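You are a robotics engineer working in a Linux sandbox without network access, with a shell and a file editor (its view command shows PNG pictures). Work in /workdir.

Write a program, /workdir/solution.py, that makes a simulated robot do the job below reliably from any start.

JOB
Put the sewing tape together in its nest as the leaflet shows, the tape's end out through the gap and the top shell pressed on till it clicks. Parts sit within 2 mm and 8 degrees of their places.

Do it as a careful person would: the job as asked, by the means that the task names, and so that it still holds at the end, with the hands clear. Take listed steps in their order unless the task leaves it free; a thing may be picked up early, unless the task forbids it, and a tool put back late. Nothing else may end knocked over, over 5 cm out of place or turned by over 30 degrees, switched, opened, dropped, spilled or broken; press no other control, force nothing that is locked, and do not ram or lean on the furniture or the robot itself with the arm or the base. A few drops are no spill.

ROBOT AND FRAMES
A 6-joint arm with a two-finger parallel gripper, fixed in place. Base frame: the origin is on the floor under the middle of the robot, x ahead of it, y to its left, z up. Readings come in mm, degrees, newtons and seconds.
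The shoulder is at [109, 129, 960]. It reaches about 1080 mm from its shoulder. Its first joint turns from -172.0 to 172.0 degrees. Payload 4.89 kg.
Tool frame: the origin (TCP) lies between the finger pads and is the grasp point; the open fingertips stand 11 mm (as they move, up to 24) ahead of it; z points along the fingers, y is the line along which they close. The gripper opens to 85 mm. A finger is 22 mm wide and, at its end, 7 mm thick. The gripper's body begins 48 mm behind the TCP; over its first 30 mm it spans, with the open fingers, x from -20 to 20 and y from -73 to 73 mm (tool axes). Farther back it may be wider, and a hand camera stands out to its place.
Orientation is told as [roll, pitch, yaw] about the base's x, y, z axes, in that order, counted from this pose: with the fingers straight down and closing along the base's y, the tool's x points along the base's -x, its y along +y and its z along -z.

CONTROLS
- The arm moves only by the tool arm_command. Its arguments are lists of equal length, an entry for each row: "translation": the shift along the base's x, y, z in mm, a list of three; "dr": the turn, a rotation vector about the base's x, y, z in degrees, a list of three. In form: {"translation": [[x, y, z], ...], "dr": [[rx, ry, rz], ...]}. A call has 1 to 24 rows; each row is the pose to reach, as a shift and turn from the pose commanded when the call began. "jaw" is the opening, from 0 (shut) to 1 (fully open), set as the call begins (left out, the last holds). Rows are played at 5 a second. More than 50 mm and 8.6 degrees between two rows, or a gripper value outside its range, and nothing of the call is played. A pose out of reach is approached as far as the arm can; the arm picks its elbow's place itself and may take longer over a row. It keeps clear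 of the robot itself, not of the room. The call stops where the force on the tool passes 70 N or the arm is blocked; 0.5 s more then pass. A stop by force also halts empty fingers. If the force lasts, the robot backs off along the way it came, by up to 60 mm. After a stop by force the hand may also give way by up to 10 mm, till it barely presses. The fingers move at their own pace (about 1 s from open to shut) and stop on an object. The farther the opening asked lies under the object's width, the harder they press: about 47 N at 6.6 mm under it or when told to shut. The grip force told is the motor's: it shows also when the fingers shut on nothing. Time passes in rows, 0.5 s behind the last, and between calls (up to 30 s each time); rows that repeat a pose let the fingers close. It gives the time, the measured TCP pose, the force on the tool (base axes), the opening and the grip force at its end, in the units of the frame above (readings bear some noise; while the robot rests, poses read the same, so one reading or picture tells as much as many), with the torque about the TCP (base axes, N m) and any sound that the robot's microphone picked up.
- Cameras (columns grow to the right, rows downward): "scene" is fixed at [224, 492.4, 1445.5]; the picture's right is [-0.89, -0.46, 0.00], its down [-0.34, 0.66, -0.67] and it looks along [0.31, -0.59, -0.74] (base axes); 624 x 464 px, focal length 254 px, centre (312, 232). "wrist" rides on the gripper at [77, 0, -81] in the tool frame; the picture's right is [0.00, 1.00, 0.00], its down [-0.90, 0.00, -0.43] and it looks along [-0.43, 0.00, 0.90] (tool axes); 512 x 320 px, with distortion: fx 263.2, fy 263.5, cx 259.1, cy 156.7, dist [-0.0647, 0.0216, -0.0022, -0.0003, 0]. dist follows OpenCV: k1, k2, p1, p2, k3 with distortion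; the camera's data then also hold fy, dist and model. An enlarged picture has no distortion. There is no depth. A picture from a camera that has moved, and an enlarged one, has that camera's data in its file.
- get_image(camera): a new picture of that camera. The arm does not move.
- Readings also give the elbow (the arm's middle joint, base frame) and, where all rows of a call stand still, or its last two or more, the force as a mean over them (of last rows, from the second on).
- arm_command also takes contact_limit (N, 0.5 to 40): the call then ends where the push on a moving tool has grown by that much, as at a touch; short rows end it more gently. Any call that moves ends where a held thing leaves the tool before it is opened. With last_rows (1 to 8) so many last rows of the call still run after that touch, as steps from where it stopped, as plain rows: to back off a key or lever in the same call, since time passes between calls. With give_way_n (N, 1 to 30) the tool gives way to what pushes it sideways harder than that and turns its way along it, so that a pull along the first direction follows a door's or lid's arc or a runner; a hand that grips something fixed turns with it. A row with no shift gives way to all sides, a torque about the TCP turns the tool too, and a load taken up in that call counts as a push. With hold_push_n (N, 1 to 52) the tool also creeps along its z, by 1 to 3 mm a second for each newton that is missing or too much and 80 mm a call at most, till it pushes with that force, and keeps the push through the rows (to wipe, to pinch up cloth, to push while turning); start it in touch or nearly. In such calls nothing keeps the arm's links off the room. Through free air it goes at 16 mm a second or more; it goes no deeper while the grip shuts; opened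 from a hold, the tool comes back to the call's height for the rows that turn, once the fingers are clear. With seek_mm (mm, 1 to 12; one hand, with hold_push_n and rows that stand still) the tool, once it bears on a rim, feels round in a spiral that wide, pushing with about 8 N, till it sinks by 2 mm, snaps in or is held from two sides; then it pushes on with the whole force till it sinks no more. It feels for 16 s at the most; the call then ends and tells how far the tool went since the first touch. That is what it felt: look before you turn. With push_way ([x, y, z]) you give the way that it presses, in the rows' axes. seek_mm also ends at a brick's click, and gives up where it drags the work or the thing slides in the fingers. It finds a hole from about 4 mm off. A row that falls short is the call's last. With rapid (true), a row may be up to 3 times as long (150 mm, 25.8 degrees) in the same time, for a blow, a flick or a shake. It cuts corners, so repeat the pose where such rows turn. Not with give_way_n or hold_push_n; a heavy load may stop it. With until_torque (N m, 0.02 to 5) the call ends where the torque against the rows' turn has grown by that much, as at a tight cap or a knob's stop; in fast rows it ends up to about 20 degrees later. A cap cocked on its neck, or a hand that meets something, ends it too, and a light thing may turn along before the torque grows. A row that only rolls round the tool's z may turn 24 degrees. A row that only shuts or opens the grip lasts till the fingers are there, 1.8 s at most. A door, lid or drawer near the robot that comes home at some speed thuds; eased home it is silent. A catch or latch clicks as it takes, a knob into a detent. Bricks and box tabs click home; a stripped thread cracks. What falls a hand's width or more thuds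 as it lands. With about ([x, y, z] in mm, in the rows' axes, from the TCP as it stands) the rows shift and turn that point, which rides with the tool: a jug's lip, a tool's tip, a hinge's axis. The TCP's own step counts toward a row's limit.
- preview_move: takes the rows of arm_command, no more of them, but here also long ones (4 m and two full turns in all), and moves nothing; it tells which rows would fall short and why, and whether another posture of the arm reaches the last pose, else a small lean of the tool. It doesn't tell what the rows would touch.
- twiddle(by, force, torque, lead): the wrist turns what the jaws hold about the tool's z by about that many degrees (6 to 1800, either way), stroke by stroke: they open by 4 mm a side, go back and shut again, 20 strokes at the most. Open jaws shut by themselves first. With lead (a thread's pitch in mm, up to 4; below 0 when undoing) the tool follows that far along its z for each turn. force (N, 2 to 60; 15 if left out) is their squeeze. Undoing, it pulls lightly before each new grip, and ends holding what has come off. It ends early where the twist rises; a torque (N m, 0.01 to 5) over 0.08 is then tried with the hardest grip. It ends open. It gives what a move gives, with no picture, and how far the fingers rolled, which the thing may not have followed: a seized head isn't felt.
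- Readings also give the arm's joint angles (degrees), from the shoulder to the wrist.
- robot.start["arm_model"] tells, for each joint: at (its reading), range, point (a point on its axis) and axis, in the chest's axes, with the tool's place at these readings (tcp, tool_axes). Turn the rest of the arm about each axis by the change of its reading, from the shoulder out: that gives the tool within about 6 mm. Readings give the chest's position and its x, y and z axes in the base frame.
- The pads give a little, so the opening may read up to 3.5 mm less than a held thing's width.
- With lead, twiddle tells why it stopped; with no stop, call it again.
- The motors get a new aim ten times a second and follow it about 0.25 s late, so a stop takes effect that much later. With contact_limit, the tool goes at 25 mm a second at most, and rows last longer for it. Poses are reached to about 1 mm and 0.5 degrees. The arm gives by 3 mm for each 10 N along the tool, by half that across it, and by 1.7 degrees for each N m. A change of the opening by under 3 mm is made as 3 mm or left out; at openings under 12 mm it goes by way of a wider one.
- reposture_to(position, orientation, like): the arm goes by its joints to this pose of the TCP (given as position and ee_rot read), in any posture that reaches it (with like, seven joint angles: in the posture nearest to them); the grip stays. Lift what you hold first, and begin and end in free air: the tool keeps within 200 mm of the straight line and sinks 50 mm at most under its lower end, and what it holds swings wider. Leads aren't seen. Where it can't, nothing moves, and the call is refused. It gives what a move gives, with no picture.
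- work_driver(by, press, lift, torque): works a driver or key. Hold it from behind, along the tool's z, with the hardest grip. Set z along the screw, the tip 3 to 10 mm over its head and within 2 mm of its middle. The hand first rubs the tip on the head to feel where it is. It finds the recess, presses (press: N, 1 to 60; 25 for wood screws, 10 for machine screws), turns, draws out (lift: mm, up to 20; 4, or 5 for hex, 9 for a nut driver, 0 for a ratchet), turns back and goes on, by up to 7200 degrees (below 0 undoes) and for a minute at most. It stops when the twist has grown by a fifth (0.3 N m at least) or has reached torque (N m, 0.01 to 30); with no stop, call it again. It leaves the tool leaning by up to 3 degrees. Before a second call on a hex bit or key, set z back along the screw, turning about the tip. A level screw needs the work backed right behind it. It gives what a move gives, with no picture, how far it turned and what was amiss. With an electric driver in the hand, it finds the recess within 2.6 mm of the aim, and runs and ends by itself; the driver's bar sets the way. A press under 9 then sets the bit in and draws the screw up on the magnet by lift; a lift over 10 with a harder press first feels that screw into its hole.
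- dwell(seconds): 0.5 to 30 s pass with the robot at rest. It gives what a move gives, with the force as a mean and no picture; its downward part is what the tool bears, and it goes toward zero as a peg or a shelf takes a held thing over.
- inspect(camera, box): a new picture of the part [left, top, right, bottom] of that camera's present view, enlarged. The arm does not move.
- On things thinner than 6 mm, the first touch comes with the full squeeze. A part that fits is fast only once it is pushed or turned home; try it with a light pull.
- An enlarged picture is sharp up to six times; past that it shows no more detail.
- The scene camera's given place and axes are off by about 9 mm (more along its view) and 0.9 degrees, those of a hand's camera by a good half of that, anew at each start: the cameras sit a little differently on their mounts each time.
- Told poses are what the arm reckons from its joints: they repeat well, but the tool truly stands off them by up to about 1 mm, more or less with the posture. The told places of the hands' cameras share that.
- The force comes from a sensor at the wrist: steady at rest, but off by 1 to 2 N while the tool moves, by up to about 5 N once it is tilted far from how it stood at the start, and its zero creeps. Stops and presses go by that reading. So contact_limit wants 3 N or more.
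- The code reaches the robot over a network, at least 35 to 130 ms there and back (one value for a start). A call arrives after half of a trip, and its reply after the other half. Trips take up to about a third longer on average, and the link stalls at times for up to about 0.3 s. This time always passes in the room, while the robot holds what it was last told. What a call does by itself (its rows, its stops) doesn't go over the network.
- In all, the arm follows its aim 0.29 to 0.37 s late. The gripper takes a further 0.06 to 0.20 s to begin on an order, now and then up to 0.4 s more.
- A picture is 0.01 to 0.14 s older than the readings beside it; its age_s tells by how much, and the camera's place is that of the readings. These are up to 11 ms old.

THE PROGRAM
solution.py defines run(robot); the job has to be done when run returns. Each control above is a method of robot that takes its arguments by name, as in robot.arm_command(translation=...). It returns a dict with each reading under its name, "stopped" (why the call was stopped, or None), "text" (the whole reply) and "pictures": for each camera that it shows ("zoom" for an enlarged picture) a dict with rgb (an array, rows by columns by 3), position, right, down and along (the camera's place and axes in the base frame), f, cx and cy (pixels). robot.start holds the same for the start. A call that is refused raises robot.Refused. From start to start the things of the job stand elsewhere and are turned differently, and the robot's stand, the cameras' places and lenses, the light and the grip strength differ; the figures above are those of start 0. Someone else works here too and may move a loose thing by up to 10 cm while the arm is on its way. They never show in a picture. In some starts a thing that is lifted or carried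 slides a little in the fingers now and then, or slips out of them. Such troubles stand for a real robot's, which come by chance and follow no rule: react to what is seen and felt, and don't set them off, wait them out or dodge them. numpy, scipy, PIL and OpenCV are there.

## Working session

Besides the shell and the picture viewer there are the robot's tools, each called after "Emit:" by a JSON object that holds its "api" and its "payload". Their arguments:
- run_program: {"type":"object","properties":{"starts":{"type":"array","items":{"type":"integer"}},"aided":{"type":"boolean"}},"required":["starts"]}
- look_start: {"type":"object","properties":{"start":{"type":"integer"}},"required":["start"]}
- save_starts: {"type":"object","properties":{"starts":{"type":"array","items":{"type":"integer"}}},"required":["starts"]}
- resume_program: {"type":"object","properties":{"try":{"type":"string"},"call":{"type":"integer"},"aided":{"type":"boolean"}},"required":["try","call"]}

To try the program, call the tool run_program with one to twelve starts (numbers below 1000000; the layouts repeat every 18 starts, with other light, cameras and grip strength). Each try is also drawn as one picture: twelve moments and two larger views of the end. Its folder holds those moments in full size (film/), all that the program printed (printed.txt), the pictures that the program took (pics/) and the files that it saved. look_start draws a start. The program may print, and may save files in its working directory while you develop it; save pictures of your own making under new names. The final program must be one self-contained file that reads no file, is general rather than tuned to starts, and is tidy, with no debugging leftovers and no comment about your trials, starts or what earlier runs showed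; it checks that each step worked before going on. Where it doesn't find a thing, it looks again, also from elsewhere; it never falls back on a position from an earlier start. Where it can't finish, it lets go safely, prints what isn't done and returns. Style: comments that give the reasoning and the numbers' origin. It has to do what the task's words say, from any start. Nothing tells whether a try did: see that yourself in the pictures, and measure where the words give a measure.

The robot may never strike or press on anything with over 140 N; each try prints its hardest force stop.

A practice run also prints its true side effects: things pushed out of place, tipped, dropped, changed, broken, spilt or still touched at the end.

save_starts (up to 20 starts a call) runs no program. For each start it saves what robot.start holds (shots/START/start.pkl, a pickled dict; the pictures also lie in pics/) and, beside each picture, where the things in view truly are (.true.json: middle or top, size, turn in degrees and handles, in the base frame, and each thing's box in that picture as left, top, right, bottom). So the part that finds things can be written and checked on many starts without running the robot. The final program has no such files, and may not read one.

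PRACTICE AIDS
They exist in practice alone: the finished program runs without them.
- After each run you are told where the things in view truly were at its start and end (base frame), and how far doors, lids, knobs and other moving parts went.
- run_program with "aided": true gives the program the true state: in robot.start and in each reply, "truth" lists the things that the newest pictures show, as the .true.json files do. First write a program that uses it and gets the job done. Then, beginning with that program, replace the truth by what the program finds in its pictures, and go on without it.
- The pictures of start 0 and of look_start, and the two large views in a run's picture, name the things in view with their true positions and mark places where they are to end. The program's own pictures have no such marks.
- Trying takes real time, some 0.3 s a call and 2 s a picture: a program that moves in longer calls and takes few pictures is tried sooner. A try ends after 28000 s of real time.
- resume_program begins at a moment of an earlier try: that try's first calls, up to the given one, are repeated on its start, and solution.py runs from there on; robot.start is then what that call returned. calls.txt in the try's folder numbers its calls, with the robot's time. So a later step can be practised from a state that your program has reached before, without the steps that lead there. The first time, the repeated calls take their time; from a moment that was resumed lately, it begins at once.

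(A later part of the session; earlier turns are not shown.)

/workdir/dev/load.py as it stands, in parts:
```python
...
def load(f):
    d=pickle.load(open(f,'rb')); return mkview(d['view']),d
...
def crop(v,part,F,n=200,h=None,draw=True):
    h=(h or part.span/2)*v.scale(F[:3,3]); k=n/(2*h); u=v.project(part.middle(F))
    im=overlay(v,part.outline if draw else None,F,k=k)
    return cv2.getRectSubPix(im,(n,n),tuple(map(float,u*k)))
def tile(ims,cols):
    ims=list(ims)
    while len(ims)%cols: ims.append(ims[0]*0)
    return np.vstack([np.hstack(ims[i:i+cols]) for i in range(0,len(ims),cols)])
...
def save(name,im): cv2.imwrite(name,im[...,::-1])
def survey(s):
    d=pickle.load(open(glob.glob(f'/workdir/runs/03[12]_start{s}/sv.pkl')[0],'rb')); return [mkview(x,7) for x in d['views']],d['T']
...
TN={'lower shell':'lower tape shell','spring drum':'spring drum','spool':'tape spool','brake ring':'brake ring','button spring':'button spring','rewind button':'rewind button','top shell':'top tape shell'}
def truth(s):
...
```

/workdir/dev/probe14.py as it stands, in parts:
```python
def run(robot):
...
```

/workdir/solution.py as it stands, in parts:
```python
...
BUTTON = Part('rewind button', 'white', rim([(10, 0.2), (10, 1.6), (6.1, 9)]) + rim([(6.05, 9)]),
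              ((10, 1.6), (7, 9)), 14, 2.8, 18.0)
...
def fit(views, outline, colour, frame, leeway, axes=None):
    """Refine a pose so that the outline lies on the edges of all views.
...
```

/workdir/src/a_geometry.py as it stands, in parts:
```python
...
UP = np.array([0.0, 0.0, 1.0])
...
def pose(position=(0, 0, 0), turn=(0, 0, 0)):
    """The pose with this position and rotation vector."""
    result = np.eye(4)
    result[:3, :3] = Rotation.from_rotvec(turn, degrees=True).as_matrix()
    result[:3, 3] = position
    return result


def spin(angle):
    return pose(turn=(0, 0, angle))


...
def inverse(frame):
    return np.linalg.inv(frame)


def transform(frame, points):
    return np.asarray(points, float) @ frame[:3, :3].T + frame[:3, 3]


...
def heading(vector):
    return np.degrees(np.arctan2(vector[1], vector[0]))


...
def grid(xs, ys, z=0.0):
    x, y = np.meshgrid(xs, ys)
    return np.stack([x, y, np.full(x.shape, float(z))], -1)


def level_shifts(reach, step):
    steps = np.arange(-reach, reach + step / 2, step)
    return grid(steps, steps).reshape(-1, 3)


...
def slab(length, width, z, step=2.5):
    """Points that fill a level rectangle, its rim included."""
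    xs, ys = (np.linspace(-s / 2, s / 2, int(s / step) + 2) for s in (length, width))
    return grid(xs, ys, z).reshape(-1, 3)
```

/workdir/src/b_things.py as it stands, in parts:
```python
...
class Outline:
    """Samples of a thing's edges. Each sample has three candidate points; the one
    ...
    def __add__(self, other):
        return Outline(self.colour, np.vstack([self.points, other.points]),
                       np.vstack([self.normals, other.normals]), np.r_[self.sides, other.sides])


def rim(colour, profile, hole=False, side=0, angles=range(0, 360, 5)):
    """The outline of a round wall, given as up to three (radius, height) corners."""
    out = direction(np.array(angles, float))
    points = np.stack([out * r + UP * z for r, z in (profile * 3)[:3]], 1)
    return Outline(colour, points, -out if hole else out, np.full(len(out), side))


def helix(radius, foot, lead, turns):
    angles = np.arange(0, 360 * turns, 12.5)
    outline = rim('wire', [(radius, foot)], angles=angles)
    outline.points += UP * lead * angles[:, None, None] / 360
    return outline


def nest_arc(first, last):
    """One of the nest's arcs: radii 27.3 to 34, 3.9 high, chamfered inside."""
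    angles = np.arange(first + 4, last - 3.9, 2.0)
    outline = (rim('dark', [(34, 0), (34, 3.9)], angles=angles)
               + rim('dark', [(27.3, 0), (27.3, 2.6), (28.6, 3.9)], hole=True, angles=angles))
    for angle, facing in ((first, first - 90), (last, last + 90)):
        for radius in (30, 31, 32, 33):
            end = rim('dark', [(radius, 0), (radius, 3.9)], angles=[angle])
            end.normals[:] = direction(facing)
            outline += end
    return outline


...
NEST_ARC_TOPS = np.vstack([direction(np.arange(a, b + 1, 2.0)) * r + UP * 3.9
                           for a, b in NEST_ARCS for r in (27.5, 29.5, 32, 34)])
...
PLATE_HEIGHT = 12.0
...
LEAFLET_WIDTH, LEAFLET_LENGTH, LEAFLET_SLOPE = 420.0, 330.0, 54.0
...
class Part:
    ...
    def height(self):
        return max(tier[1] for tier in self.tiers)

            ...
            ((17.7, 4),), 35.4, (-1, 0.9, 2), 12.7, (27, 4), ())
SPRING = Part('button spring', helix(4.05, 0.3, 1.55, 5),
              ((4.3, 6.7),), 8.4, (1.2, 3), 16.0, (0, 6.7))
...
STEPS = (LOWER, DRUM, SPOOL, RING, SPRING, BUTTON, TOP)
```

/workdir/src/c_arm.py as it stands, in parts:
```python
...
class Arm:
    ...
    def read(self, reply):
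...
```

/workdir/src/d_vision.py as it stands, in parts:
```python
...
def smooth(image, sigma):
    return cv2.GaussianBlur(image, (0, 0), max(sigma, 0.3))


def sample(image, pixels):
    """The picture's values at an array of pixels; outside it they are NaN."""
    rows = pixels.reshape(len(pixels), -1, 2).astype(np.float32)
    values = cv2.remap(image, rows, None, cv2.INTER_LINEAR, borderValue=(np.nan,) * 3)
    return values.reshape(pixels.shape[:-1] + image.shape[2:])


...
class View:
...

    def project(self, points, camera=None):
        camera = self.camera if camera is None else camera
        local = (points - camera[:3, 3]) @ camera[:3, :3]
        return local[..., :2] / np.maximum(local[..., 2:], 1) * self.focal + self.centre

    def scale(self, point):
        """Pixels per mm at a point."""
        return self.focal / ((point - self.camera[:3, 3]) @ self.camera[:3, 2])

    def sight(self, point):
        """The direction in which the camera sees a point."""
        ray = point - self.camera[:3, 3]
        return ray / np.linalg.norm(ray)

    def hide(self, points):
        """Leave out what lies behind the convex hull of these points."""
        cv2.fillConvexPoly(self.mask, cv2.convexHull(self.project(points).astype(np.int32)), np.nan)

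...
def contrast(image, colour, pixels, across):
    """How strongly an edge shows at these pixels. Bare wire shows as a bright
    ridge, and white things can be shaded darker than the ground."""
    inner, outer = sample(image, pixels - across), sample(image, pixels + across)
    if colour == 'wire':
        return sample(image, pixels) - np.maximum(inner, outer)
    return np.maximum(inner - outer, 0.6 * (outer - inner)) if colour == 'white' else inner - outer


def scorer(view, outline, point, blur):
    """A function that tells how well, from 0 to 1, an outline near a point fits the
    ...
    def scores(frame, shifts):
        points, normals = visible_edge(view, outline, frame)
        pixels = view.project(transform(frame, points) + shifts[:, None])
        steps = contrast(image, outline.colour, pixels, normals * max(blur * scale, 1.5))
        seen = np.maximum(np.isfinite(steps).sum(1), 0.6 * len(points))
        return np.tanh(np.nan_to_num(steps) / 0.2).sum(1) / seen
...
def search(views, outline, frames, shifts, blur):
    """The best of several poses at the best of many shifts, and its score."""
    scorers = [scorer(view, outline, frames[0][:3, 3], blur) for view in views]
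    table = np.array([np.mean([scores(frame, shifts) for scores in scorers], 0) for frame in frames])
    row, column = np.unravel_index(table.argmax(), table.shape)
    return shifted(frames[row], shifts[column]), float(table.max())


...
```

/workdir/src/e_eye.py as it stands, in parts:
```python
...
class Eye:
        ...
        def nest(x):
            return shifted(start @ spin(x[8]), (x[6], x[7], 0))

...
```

View /tmp/w/m.png

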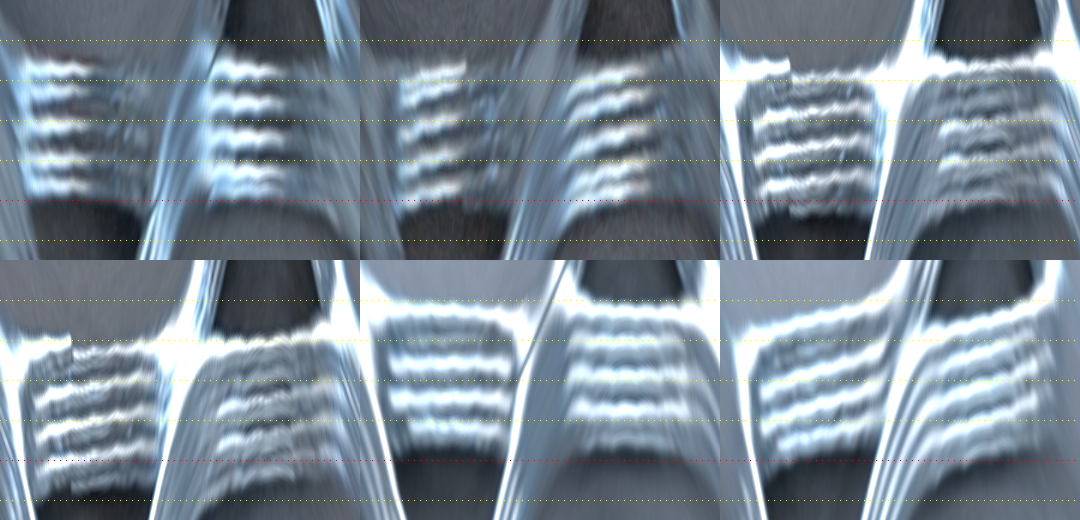

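```bash
cd /workdir && python3 - <<'E'
s=open('src/b_things.py').read()
a=s.index('def helix'); b=s.index('def nest_arc')
s=s[:a]+'''def spring_wire():
    """Five coils of radius 4.03 with a lead of 1.7, closed flat at both ends."""
    angles = np.arange(-900, 900, 12.5)
    outline = rim('wire', [(4.03, 3.4)], angles=angles)
    outline.points += UP * np.clip(1.7 * angles / 360, -3, 3)[:, None, None]
    return outline


'''+s[b:]
s=s.replace("helix(4.05, 0.3, 1.55, 5)","spring_wire()")
open('src/b_things.py','w').write(s)
E
cat > /tmp/w/hx4.py <<'E'
exec(open('/workdir/dev/load.py').read())
pairs=[('011_start1',28),('013_start1',31),('013_start14',32),('013_start16',28),('013_start16',32),('013_start17',30),('013_start17',34)]
rings=rim('wire',[(4.03,.4)])+rim('wire',[(4.03,6.4)])
ims=[]
for name,o,ph in (('helix',spring_wire(),range(0,360,60)),('rings',rings,[0])):
  SPRING.outline=o
  for r,n in pairs:
    a,_=load(f'/workdir/runs/{r}/n{n:03d}_sight.pkl'); b,d=load(f'/workdir/runs/{r}/n{n+1:03d}_second.pkl')
    F=pose(np.r_[d['frame'][:2,3],d['nest'][2,3]-12]); 
    G,s=search([a],o,[F],level_shifts(10,.3),.35); G,sh=fit([a],o,G,(1,1,4,.1,.1,0))
    ray=a.sight(G[:3,3]); side=np.cross(ray,b.sight(G[:3,3])); side/=np.linalg.norm(side)
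    shs=np.array([ray*z+side*y for z in np.arange(-10,10,.25) for y in np.arange(-1,1.01,.2)])
    H,s2=search([b],o,[G@spin(k) for k in ph],shs,.35)
    H2,sh2=fit([b],o,H,(.3,.3,.3,.1,.1,30))
    print(name,r,'nadir %.2f %.2f dz %.1f'%(s,sh,G[2,3]-F[2,3]),'second %.2f %.2f'%(s2,sh2),H2[:3,3]-G[:3,3],'dz %.1f'%(H2[2,3]-F[2,3]))
    ims.append(crop(b,SPRING,H2,200,7))
  for f in ['013_start1/n033','013_start1/n034','013_start14/n034','013_start14/n035','013_start17/n036','013_start17/n037','011_start1/n030']:
    b,d=load(f'/workdir/runs/{f}_hold.pkl'); F=b.tool@d['hold']
    shs=np.array([b.tool[:3,0]*x+b.tool[:3,1]*y for x in np.arange(-6,6,.15) for y in np.arange(-.45,.46,.15)])
    H,s2=search([b],o,[F@spin(k) for k in ph],shs,.35); H2,sh2=fit([b],o,H,(.3,.3,.1,.1,.1,30))
    print(name,f,'hold %.2f %.2f'%(s2,sh2),(inverse(b.tool)@H2)[:3,3],d['hold'][:3,3]); ims.append(crop(b,SPRING,H2,200,7))
save('/tmp/w/m.png',tile(ims,7))
E
python3 /tmp/w/hx4.py
```

```text
helix 011_start1 nadir 0.61 0.97 dz 2.0 second 0.22 0.56 [ 0.09  0.15 -1.74] dz 0.3
helix 013_start1 nadir 0.54 0.98 dz 2.4 second 0.22 0.60 [ 0.09  0.22 -1.73] dz 0.6
helix 013_start14 nadir 0.31 0.97 dz 2.2 second 0.12 0.56 [-0.17 -0.12 -2.01] dz 0.1
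helix 013_start16 nadir 0.42 0.98 dz 1.9 second 0.21 0.58 [ 0.03  0.   -1.72] dz 0.2
helix 013_start16 nadir 0.37 0.98 dz 2.0 second 0.20 0.62 [ 0.06  0.07 -2.49] dz -0.5
helix 013_start17 nadir 0.37 0.93 dz 2.0 second 0.23 0.64 [-0.14 -0.04 -0.75] dz 1.3
helix 013_start17 nadir 0.30 0.94 dz 2.3 second 0.20 0.62 [ 0.35 -0.04 -1.48] dz 0.8
helix 013_start1/n033 hold 0.24 0.58 [ 0.44 -0.15 26.14] [ 0.19  0.   26.15]
helix 013_start1/n034 hold 0.12 0.60 [ 0.04  0.2  26.17] [ 0.63  0.07 26.17]
helix 013_start14/n034 hold 0.16 0.65 [-0.48  0.2  26.81] [-0.02  0.   26.81]
helix 013_start14/n035 hold -0.02 0.51 [-0.39 -0.33 26.8 ] [-0.01  0.19 26.79]
helix 013_start17/n036 hold 0.39 0.75 [ 1.27  0.04 26.03] [-0.3   0.   26.03]
helix 013_start17/n037 hold 0.15 0.61 [ 1.14  0.02 26.04] [ 1.25  0.09 26.03]
helix 011_start1/n030 hold 0.20 0.52 [-1.28  0.01 26.57] [-0.07  0.   26.58]
rings 011_start1 nadir 0.55 0.96 dz 1.6 second 0.08 0.57 [ 0.05  0.16 -1.54] dz 0.1
rings 013_start1 nadir 0.48 0.97 dz 1.9 second 0.04 0.57 [ 0.13  0.17 -1.33] dz 0.6
rings 013_start14 nadir 0.27 0.90 dz 1.5 second 0.10 0.60 [-0.14 -0.05 -1.53] dz 0.0
rings 013_start16 nadir 0.39 0.94 dz 1.6 second 0.33 0.46 [ 0.03 -0.03  4.53] dz 6.1
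rings 013_start16 nadir 0.34 0.94 dz 1.7 second 0.31 0.50 [ 0.08 -0.02  3.53] dz 5.2
rings 013_start17 nadir 0.30 0.88 dz 1.4 second 0.27 0.51 [-0.15 -0.05  5.55] dz 7.0
rings 013_start17 nadir 0.29 0.95 dz 1.7 second 0.29 0.51 [0.35 0.06 5.01] dz 6.7
rings 013_start1/n033 hold 0.12 0.44 [-3.43  0.05 26.14] [ 0.19  0.   26.15]
rings 013_start1/n034 hold 0.04 0.41 [-2.84  0.25 26.16] [ 0.63  0.07 26.17]
rings 013_start14/n034 hold 0.12 0.46 [ 3.75 -0.13 26.8 ] [-0.02  0.   26.81]
rings 013_start14/n035 hold 0.03 0.32 [-2.28 -0.27 26.79] [-0.01  0.19 26.79]
rings 013_start17/n036 hold 0.35 0.69 [ 1.26  0.09 26.04] [-0.3   0.   26.03]
rings 013_start17/n037 hold 0.21 0.54 [ 4.66  0.14 26.02] [ 1.25  0.09 26.03]
rings 011_start1/n030 hold 0.15 0.40 [-3.78  0.05 26.58] [-0.07  0.   26.58]
```

View /tmp/w/m.png

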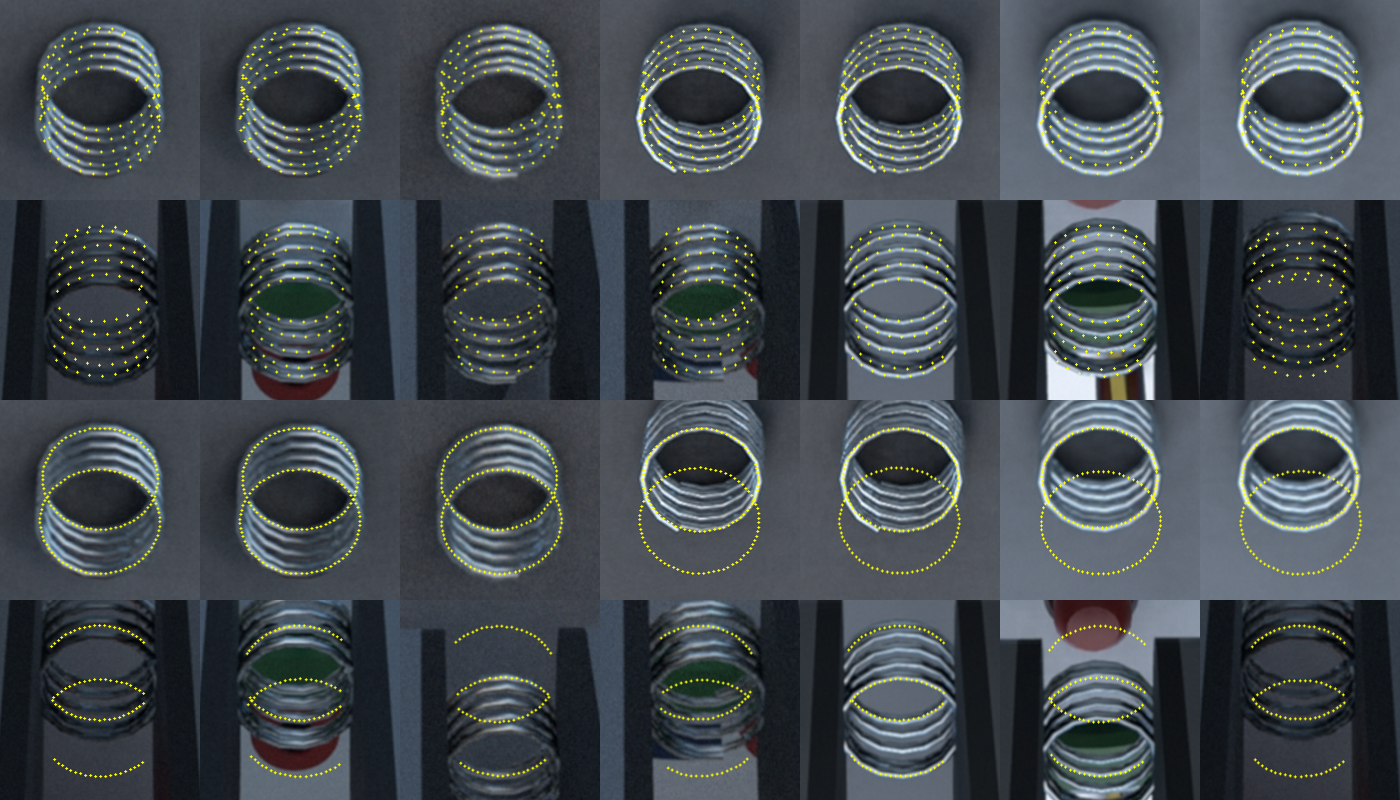

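```bash
cd /workdir && sed -i 's/Five coils of radius 4.03/Five coils of radius 4.09/; s/(4.03, 3.4)/(4.09, 3.4)/' src/b_things.py && cat > /tmp/w/hx5.py <<'E'
exec(open('/workdir/dev/load.py').read())
o=spring_wire(); c0=contrast
def mk(kind):
    def c(image,colour,pixels,across):
        i,u,m=sample(image,pixels-across),sample(image,pixels+across),sample(image,pixels)
        if kind==0: return m-np.maximum(i,u)
        if kind==1: return np.maximum(m-np.maximum(i,u),0)
        if kind==2: return m-(i+u)/2
        if kind==3: return np.maximum(m-(i+u)/2,0)
        if kind==4: return np.maximum(m-(i+u)/2,-.5*(m-(i+u)/2))
        if kind==5: return np.maximum(m-np.maximum(i,u),0)+.3*np.abs(m-(i+u)/2)
    return c
for kind in range(6):
  contrast=mk(kind); out=[]
  for f in ['013_start1/n033','013_start1/n034','013_start1/n036','013_start14/n034','013_start14/n035','013_start14/n037','013_start17/n036','013_start17/n037','011_start1/n030']:
    b,d=load(f'/workdir/runs/{f}_hold.pkl'); F=b.tool@d['hold']; x0=d['hold'][0,3]
    xs=np.arange(-6,6,.15); ys=np.arange(-.45,.46,.15)
    shs=np.array([b.tool[:3,0]*(x-x0)+b.tool[:3,1]*y for x in xs for y in ys])
    sc=scorer(b,o,F[:3,3],.35); t=np.max([sc(F@spin(k),shs) for k in range(0,360,60)],0).reshape(len(xs),-1).max(1)
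    i=t.argmax(); out.append('%5.2f %.2f/%.2f'%(xs[i],t[i],t[np.abs(xs-xs[i])>.8].max()))
  print(kind,' | '.join(out))
E
python3 /tmp/w/hx5.py
```

```text
0  0.45 0.22/0.19 |  0.00 0.15/0.02 | -0.15 0.20/0.06 | -0.45 0.20/0.09 | -0.30 0.04/-0.03 | -0.45 0.07/0.02 |  1.20 0.23/0.18 |  0.15 0.07/0.03 |  0.15 0.21/0.16
1  0.45 0.34/0.32 |  0.00 0.33/0.25 |  0.00 0.38/0.30 | -0.45 0.37/0.28 | -0.30 0.27/0.19 | -0.30 0.28/0.25 |  1.20 0.45/0.38 |  1.20 0.37/0.32 |  0.15 0.35/0.32
2 -0.60 0.44/0.43 |  0.00 0.42/0.28 | -0.30 0.52/0.43 | -0.60 0.46/0.29 | -0.45 0.31/0.20 | -0.45 0.42/0.33 |  1.20 0.48/0.35 |  1.35 0.42/0.34 |  0.15 0.44/0.43
3 -0.60 0.51/0.50 |  0.00 0.50/0.38 | -0.30 0.58/0.52 | -0.60 0.50/0.37 | -0.30 0.44/0.33 | -0.45 0.48/0.41 |  1.20 0.60/0.47 |  1.35 0.56/0.48 | -0.90 0.50/0.50
4 -0.60 0.56/0.54 |  0.00 0.54/0.48 |  0.15 0.62/0.61 | -0.45 0.56/0.46 | -0.30 0.51/0.43 | -0.45 0.54/0.52 |  1.20 0.68/0.55 |  1.20 0.69/0.64 | -0.90 0.55/0.54
5  0.45 0.46/0.46 |  0.00 0.46/0.39 |  0.00 0.51/0.50 | -0.45 0.50/0.40 | -0.30 0.42/0.33 | -0.45 0.44/0.42 |  1.20 0.59/0.49 |  1.20 0.54/0.48 |  0.15 0.47/0.45
```

```bash
cd /workdir && python3 - <<'E'
s=open('src/d_vision.py').read()
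s=s.replace("return sample(image, pixels) - np.maximum(inner, outer)","return np.maximum(sample(image, pixels) - np.maximum(inner, outer), 0)")
open('src/d_vision.py','w').write(s)
s=open('src/b_things.py').read()
s=s.replace('''np.r_[self.sides, other.sides])
''','''np.r_[self.sides, other.sides])

    def thinned(self, stride):
        return Outline(self.colour, self.points[::stride], self.normals[::stride], self.sides[::stride])
''')
open('src/b_things.py','w').write(s)
E
cat > src/e_survey.py <<'E'


# ---------------------------------------------------------------- finding things on the bench

MAP_STEP = 2.0
MAP_XS, MAP_YS = np.arange(200, 1300, MAP_STEP), np.arange(-350, 750, MAP_STEP)


def bench_map(views, height):
    """The views joined to one picture from above, taken as lying at this height.
    Returns the points that it shows and their colours."""
    points = grid(MAP_XS, MAP_YS, height)
    colours = np.full(points.shape, np.nan, np.float32)
    best = np.full(points.shape[:2], np.inf)
    for view in views:
        seen = view.colours(points)
        off_centre = np.abs(view.project(points) * 2 / view.mask.shape[::-1] - 1).max(-1)
        better = (off_centre < best) & np.isfinite(seen[..., 0])
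        colours[better], best[better] = seen[better], off_centre[better]
    return points, colours + 8


def find_leaflet(views, height):
    """The leaflet's frame: in the middle of its lower edge, y up its face. That edge
    is the only step from the bench to white paper that is 420 mm long."""
    points, colours = bench_map(views, height)
    light = np.log(colours.sum(-1))
    usual, half = np.nanmedian(light), LEAFLET_WIDTH / 2 / MAP_STEP
    along = np.abs(np.arange(-half - 20, half + 21))
    kernel = np.where(along <= half, 1, -1)[None] / (2 * half)
    middle, offsets = points.mean((0, 1)), level_shifts(600, MAP_STEP).reshape(601, 601, 3)
    found = []
    for yaw in range(0, 360, 2):
        turned = transform(pose(middle) @ spin(yaw), offsets)
        image = sample(light, (turned - points[0, 0])[..., :2] / MAP_STEP)
        paper, ground = np.roll(image, -2, 0), np.roll(image, 2, 0)
        steps = np.tanh(np.nan_to_num(np.minimum(paper - ground, paper - usual)).clip(0) / 0.3)
        scores = smooth(cv2.filter2D(steps, -1, kernel), 1)
        found.append((scores.max(), yaw, turned.reshape(-1, 3)[scores.argmax()]))
    score, yaw, position = max(found, key=lambda entry: entry[0])
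    return pose(position) @ spin(yaw) @ pose(turn=(LEAFLET_SLOPE, 0, 0)) if score > 0.3 else None


def find_nest(views, height):
    """The nest's pose, from its four blue arcs, or None."""
    points, colours = bench_map(views, height + PLATE_HEIGHT + 3)
    blue = np.log(colours[..., 2] / colours[..., 0])
    blue = np.tanh(np.nan_to_num(blue - np.nanmedian(blue)).clip(0) / 0.4)
    found = []
    for yaw in range(0, 360, 5):
        cells = np.round(transform(spin(yaw), NEST_ARC_TOPS) / MAP_STEP).astype(int) + 20
        kernel = np.zeros((41, 41), np.float32)
        kernel[cells[:, 1], cells[:, 0]] = 1
        scores = cv2.filter2D(blue, -1, kernel / kernel.sum() - 1 / kernel.size)
        found.append((scores.max(), yaw, points.reshape(-1, 3)[scores.argmax()]))
    score, yaw, position = max(found, key=lambda entry: entry[0])
    return pose(position - 3 * UP) @ spin(yaw) if score > 0.25 else None


def find_wood(views, height, nest):
    """Points on the tops of the wooden things. The one next to the nest is the board
    with the ring's peg, 12 mm thick; others are racks with tools up to 125 mm high."""
    points, colours = bench_map(views, height + PLATE_HEIGHT / 2)
    red, green, blue = np.moveaxis(colours, -1, 0)
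    wood = ((red > 1.4 * blue) & (green > 1.15 * blue)).astype(np.uint8)
    contours, _ = cv2.findContours(cv2.morphologyEx(wood, cv2.MORPH_OPEN, np.ones((5, 5))),
                                   cv2.RETR_EXTERNAL, cv2.CHAIN_APPROX_SIMPLE)
    patches = []
    for hull in map(cv2.convexHull, contours):
        if cv2.contourArea(hull) * MAP_STEP ** 2 > 1500:
            inside = cv2.fillConvexPoly(np.zeros_like(wood), hull, 1) > 0
            patches.append(points[::2, ::2][inside[::2, ::2]] * (1, 1, 0))
    patches.sort(key=lambda patch: np.hypot(*(patch.mean(0) - nest[:3, 3])[:2]))
    return np.vstack([np.zeros((0, 3))] + [patch + UP * (height + (125 if rank else PLATE_HEIGHT))
                                           for rank, patch in enumerate(patches)])


def sightings(views, part, height):
    """Places where the views show something like a part, as (score, position), best
    first. Each view is searched in cells within which the part's outline looks alike."""
    step = float(np.clip(part.radius / 8, 0.7, 2.0))
    shifts, outline = level_shifts(32, step), part.outline.thinned(3)
    side = int(np.sqrt(len(shifts)))
    centres = grid(MAP_XS[::30], MAP_YS[::30], height).reshape(-1, 3)
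    found = []
    for view in views:
        size = np.array(view.mask.shape[::-1])
        cells = centres[(np.abs(view.project(centres) - size / 2) < size / 2 + 40).all(1)]
        scores = scorer(view, outline, cells.mean(0), step)
        for centre in cells:
            table = scores(pose(centre), shifts).reshape(side, side)
            peaks = np.flatnonzero((table == cv2.dilate(table, np.ones((7, 7)))) & (table > 0.12))
            found += [(table.flat[peak], centre + shifts[peak]) for peak in peaks]
    return sorted(found, key=lambda entry: -entry[0])
E
git mv 2>/dev/null; mv src/g_job.py src/h_job.py; mv src/f_bench.py src/g_bench.py; mv src/e_eye.py src/f_eye.py
cat > /tmp/w/sv.py <<'E'
exec(open('/workdir/dev/load.py').read())
import time
from multiprocessing import Pool
def one(s):
    cv2.setNumThreads(1)
    vs,_=survey(s); T=truth(s); t0=time.time(); out=[]
    L=find_leaflet(vs,730); t1=time.time(); t=T['sewing tape leaflet']; Lt=pose(t['centre'][:2]+[730])@spin(t['yaw'])@pose((0,-97,0))
    for v in vs: v.hide(transform(L,slab(440,340,0,40)+(0,165,0)))
    N=find_nest(vs,730); W=find_wood(vs,730,N); t2=time.time()
    out.append(f"{s} leaf {(inverse(Lt)@L)[:2,3]} {heading(L[:3,0])-t['yaw']:.0f} nest {N[:2,3]} {heading(N[:3,0]):.0f} board {W[W[:,2]<750].mean(0)[:2]-T['small parts board']['centre'][:2]} {(W[:,2]<750).sum()} tall {(W[:,2]>750).sum()} t {t1-t0:.1f} {t2-t1:.1f}")
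    C={}
    for p in STEPS:
        c=sightings(vs,p,736); keep=[]
        for sc,pos in c[:400]:
            if all(np.hypot(*(pos-q)[:2])>12 for _,q in keep): keep.append((sc,pos))
        C[p.name]=keep
    pickle.dump(dict(L=L,N=N,W=W,C=C),open(f'/tmp/w/sv{s}.pkl','wb'))
    out.append(' '.join(f"{p.name[:5]}:"+','.join('%d,%d=%.2f'%(q[0],q[1],sc) for sc,q in C[p.name][:0]) for p in STEPS[:0])+' t %.1f'%(time.time()-t2))
    return ' '.join(out)
if __name__=='__main__':
    for o in Pool(6).map(one,range(18,36)): print(o)
E
nproc; OMP_NUM_THREADS=1 OPENBLAS_NUM_THREADS=1 python3 /tmp/w/sv.py
```

```text
2
Still running in the background as job /tmp/bash_jobs.1000/a0e47c8b6ab2 (pid 4734).
```

```bash
cd /workdir && ls /tmp/w/*.pkl; kill -- -$(cat /tmp/bash_jobs.1000/a0e47c8b6ab2/pid); sleep 1; cat > /tmp/w/t.py <<'E'
exec(open('/workdir/dev/load.py').read())
import cProfile,pstats
vs,_=survey(18)
def f():
    L=find_leaflet(vs,730); N=find_nest(vs,730); W=find_wood(vs,730,N)
    for p in (SPRING,BUTTON): sightings(vs,p,736)
cProfile.run('f()','/tmp/w/prof'); pstats.Stats('/tmp/w/prof').sort_stats('cumtime').print_stats(16)
E
OMP_NUM_THREADS=1 OPENBLAS_NUM_THREADS=1 python3 /tmp/w/t.py | cut -c1-120
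```

```text
Sat Jan  2 06:39:36 2027    /tmp/w/prof

         165289 function calls (165287 primitive calls) in 17.280 seconds

   Ordered by: cumulative time
   List reduced from 167 to 16 due to restriction <16>

   ncalls  tottime  percall  cumtime  percall filename:lineno(function)
        1    0.000    0.000   17.280   17.280 {built-in method builtins.exec}
        1    0.000    0.000   17.279   17.279 <string>:1(<module>)
        1    0.022    0.022   17.279   17.279 /tmp/w/t.py:4(f)
        2    0.173    0.087   11.026    5.513 src:635(sightings)
      786    2.336    0.003   10.693    0.014 src:486(scores)
     3264    6.078    0.002    6.078    0.002 src:426(project)
        1    0.929    0.929    4.478    4.478 src:580(find_leaflet)
      252    2.444    0.010    2.444    0.010 {filter2D}
      786    0.646    0.001    2.121    0.003 src:471(contrast)
     2190    0.029    0.000    1.894    0.001 src:382(sample)
        3    0.162    0.054    1.461    0.487 src:566(bench_map)
     2190    1.459    0.001    1.459    0.001 {remap}
        1    0.004    0.004    1.276    1.276 src:601(find_nest)
     3396    0.756    0.000    0.756    0.000 src:54(transform)
     4367    0.737    0.000    0.737    0.000 {method 'reduce' of 'numpy.ufunc' objects}

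ls: cannot access '/tmp/w/*.pkl': No such file or directory
```

```bash
cd /workdir && python3 - <<'E'
s=open('src/d_vision.py').read()
a=s.index("    def project("); b=s.index("    def scale(")
s=s[:a]+'''    def project(self, points, camera=None):
        lens = np.array([[self.focal, 0, self.centre[0]], [0, self.focal, self.centre[1]], [0, 0, 1]])
        matrix = lens @ inverse(self.camera if camera is None else camera)[:3]
        flat = np.asarray(points, float).reshape(1, -1, 3)
        pixels = cv2.perspectiveTransform(flat, matrix) if flat.size else np.zeros(0)
        return pixels.reshape(np.shape(points)[:-1] + (2,))

'''+s[b:]
s=s.replace("rows = pixels.reshape(len(pixels), -1, 2).astype(np.float32)","rows = pixels.reshape(len(pixels), -1, 2).astype(np.float32)")
s=s.replace("pixels = view.project(transform(frame, points) + shifts[:, None])\n        steps = contrast(image, outline.colour, pixels, normals * max(blur * scale, 1.5))",
"pixels = view.project(transform(frame, points) + shifts[:, None]).astype(np.float32)\n        across = (normals * max(blur * scale, 1.5)).astype(np.float32)\n        steps = contrast(image, outline.colour, pixels, across)")
open('src/d_vision.py','w').write(s)
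E
sed -i 's/^    for o in Pool(6).map(one,range(18,36)): print(o)/    for s in map(int,sys.argv[1:]): print(one(s),flush=True)/' /tmp/w/sv.py
export OMP_NUM_THREADS=1 OPENBLAS_NUM_THREADS=1; (timeout 500 python3 /tmp/w/sv.py $(seq 18 26) > /tmp/w/a.txt 2>&1 &  timeout 500 python3 /tmp/w/sv.py $(seq 27 35) > /tmp/w/b.txt 2>&1; wait); cat /tmp/w/a.txt /tmp/w/b.txt
```

```text
18 leaf [-4.85  1.14] -0 nest [650. 268.] -90 board [-10.68  -2.72] 816 tall 0 t 5.5 1.5  t 10.5
19 leaf [0.38 3.98] -1 nest [704. 172.] -90 board [-8.36  0.84] 787 tall 0 t 5.5 1.5  t 10.3
20 leaf [4.37 1.17] 1 nest [760. 170.] -90 board [-0.66  1.49] 845 tall 0 t 5.7 1.5  t 10.6
21 leaf [2.95 9.86] -0 nest [664. 276.] -90 board [4.45 7.28] 840 tall 0 t 5.5 1.5  t 11.0
22 leaf [12.01  6.63] -0 nest [868. 220.] -90 board [13.41 -0.22] 933 tall 0 t 5.9 1.6  t 10.8
23 leaf [-2.67 16.53] 1 nest [656. 328.] -90 board [-5.15 10.56] 843 tall 0 t 5.7 1.5  t 10.8
24 leaf [-2.94 -8.6 ] -0 nest [766. 262.] -90 board [ -2.02 -28.31] 537 tall 0 t 5.5 1.5  t 10.2
25 leaf [ 5.91 -1.01] 0 nest [812. 214.] -90 board [-17.13  -2.73] 489 tall 0 t 5.7 1.6  t 10.9
26 leaf [16.13 -4.17] 1 nest [810. 216.] -90 board [-3.39 -3.33] 802 tall 0 t 5.3 1.4  t 10.6
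27 leaf [-19.92   5.36] 1 nest [754. 222.] -90 board [-14.56  -2.39] 706 tall 0 t 5.4 1.5  t 10.5
28 leaf [-0.48 -1.9 ] -0 nest [804. 118.] -90 board [-4.76 -2.21] 854 tall 0 t 5.5 1.5  t 10.3
29 leaf [ 6.67 -2.89] -1 nest [766. 112.] -90 board [-26.59 -16.7 ] 317 tall 0 t 5.7 1.5  t 10.7
30 leaf [4.78 2.3 ] 1 nest [812. 166.] -90 board [-26.86  -4.13] 420 tall 0 t 5.5 1.5  t 11.1
31 leaf [6.74 5.49] 1 nest [666. 270.] -90 board [3.78 1.71] 809 tall 0 t 6.0 1.6  t 10.7
32 leaf [-6.58  3.51] -1 nest [704. 172.] -90 board [-3.31  1.14] 841 tall 0 t 5.7 1.5  t 11.2
33 leaf [-0.8   9.51] -1 nest [660. 274.] -90 board [0.55 4.35] 894 tall 0 t 5.4 1.5  t 10.2
34 leaf [-1.76  6.95] 0 nest [706. 270.] -90 board [-0.66  2.26] 884 tall 0 t 5.6 1.6  t 10.5
35 leaf [-0.04  5.88] 1 nest [704. 120.] -90 board [-2.1  0.4] 878 tall 0 t 5.4 1.4  t 11.3
```

```bash
cd /workdir && cat > /tmp/w/rk.py <<'E'
exec(open('/workdir/dev/load.py').read())
for s in range(18,36):
    d=pickle.load(open(f'/tmp/w/sv{s}.pkl','rb')); T=truth(s); out=[]
    for p in STEPS:
        t=T.get(TN[p.name]); c=d['C'][p.name]
        if not t: out.append(f"{p.name[-6:]}:?? {c[0][1][:2]}"); continue
        r=[i for i,(sc,q) in enumerate(c) if np.hypot(*(q[:2]-t['centre'][:2]))<24]
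        if not r: out.append(f"{p.name[-6:]}:MISS"); continue
        i=r[0]; other=[sc for k,(sc,q) in enumerate(c) if k not in r]
        out.append(f"{p.name[-6:]}:{i} {c[i][0]:.2f}/{other[0] if other else 0:.2f}")
    print(s,' | '.join(out))
ims=[]
for s in (18,24,25,29,30,27):
    vs,_=survey(s); P,c=bench_map(vs,736); c=c/np.nanmedian(c,(0,1)); r,g,b=np.moveaxis(c,-1,0)
    im=np.nan_to_num(np.stack([np.log(r/b)*250,np.log(g/b)*400,g*40],-1)).clip(0,255).astype('u1'); ims.append(im[::-1][100:450,80:520])
    T=truth(s); q=T['small parts board']['centre']; i,j=int((q[1]+350)/2),int((q[0]-200)/2); print(s,np.nanmedian(c[i-15:i+15,j-15:j+15],(0,1)))
save('/tmp/w/m.png',tile(ims,3))
E
python3 /tmp/w/rk.py
```

```text
18  shell:1 0.98/1.00 | g drum:0 0.94/0.63 | spool:0 1.00/0.79 | e ring:0 1.00/0.23 | spring:0 0.24/0.20 | button:1 0.82/0.83 |  shell:0 0.95/0.44
19  shell:1 0.55/1.00 | g drum:1 0.67/0.72 | spool:0 1.00/0.74 | e ring:0 0.99/0.30 | spring:2 0.18/0.23 | button:1 0.78/0.83 |  shell:0 1.00/0.39
20  shell:1 0.92/1.00 | g drum:0 0.96/0.64 | spool:0 0.97/0.90 | e ring:0 1.00/0.27 | spring:1 0.27/0.31 | button:MISS |  shell:0 0.93/0.39
21  shell:1 0.99/1.00 | g drum:1 0.54/0.57 | spool:0 1.00/0.81 | e ring:0 1.00/0.31 | spring:MISS | button:0 0.82/0.73 |  shell:0 1.00/0.37
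22  shell:1 0.96/1.00 | g drum:0 0.79/0.56 | spool:0 0.99/0.89 | e ring:0 1.00/0.34 | spring:MISS | button:1 0.83/0.86 |  shell:0 1.00/0.54
23  shell:0 1.00/0.96 | g drum:0 0.93/0.69 | spool:0 1.00/0.68 | e ring:0 1.00/0.29 | spring:MISS | button:0 0.82/0.78 |  shell:0 1.00/0.48
24  shell:1 0.92/1.00 | g drum:0 0.95/0.57 | spool:0 0.99/0.88 | e ring:0 0.52/0.34 | spring:0 0.29/0.24 | button:0 0.88/0.79 |  shell:0 0.99/0.39
25  shell:1 1.00/1.00 | g drum:0 0.94/0.65 | spool:0 0.97/0.89 | e ring:1 0.30/0.34 | spring:3 0.15/0.23 | button:0 0.90/0.78 |  shell:0 0.88/0.51
26  shell:1 0.97/1.00 | g drum:0 0.95/0.69 | spool:0 0.99/0.92 | e ring:0 1.00/0.35 | spring:MISS | button:0 0.82/0.79 |  shell:0 0.99/0.42
27  shell:0 0.97/0.86 | g drum:0 0.96/0.64 | spool:0 0.99/0.86 | e ring:0 1.00/0.45 | spring:0 0.31/0.23 | button:1 0.78/0.90 |  shell:0 0.93/0.42
28  shell:1 0.94/1.00 | g drum:4 0.56/0.63 | spool:0 0.99/0.93 | e ring:0 1.00/0.28 | spring:0 0.25/0.22 | button:1 0.79/0.87 |  shell:0 1.00/0.46
29  shell:0 1.00/0.69 | g drum:0 0.91/0.64 | spool:0 0.99/0.89 | e ring:MISS | spring:MISS | button:0 0.82/0.78 |  shell:0 0.41/0.36
30  shell:1 0.96/1.00 | g drum:0 0.90/0.64 | spool:0 0.99/0.90 | e ring:MISS | spring:3 0.16/0.27 | button:MISS |  shell:0 0.99/0.35
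31  shell:0 0.98/0.93 | g drum:1 0.61/0.63 | spool:0 1.00/0.81 | e ring:0 1.00/0.30 | spring:5 0.12/0.23 | button:1 0.75/0.87 |  shell:0 0.95/0.38
32  shell:1 0.96/1.00 | g drum:0 0.81/0.74 | spool:0 0.99/0.89 | e ring:0 1.00/0.32 | spring:0 0.33/0.25 | button:0 0.86/0.85 |  shell:0 1.00/0.41
33  shell:1 0.98/1.00 | g drum:MISS | spool:0 1.00/0.87 | e ring:0 1.00/0.31 | spring:0 0.26/0.15 | button:0 0.90/0.68 |  shell:0 1.00/0.42
34  shell:1 0.99/1.00 | g drum:0 0.90/0.73 | spool:0 1.00/0.84 | e ring:0 1.00/0.42 | spring:3 0.19/0.24 | button:0 0.89/0.75 |  shell:0 0.99/0.46
35  shell:1 0.81/1.00 | g drum:MISS | spool:0 0.96/0.76 | e ring:0 0.99/0.35 | spring:0 0.27/0.21 | button:0 0.90/0.71 |  shell:0 0.99/0.38
18 [1.47 1.14 0.77]
24 [1.44 1.12 0.77]
25 [1.37 1.07 0.74]
29 [1.34 1.05 0.74]
30 [1.28 1.01 0.7 ]
27 [1.37 1.07 0.74]
```

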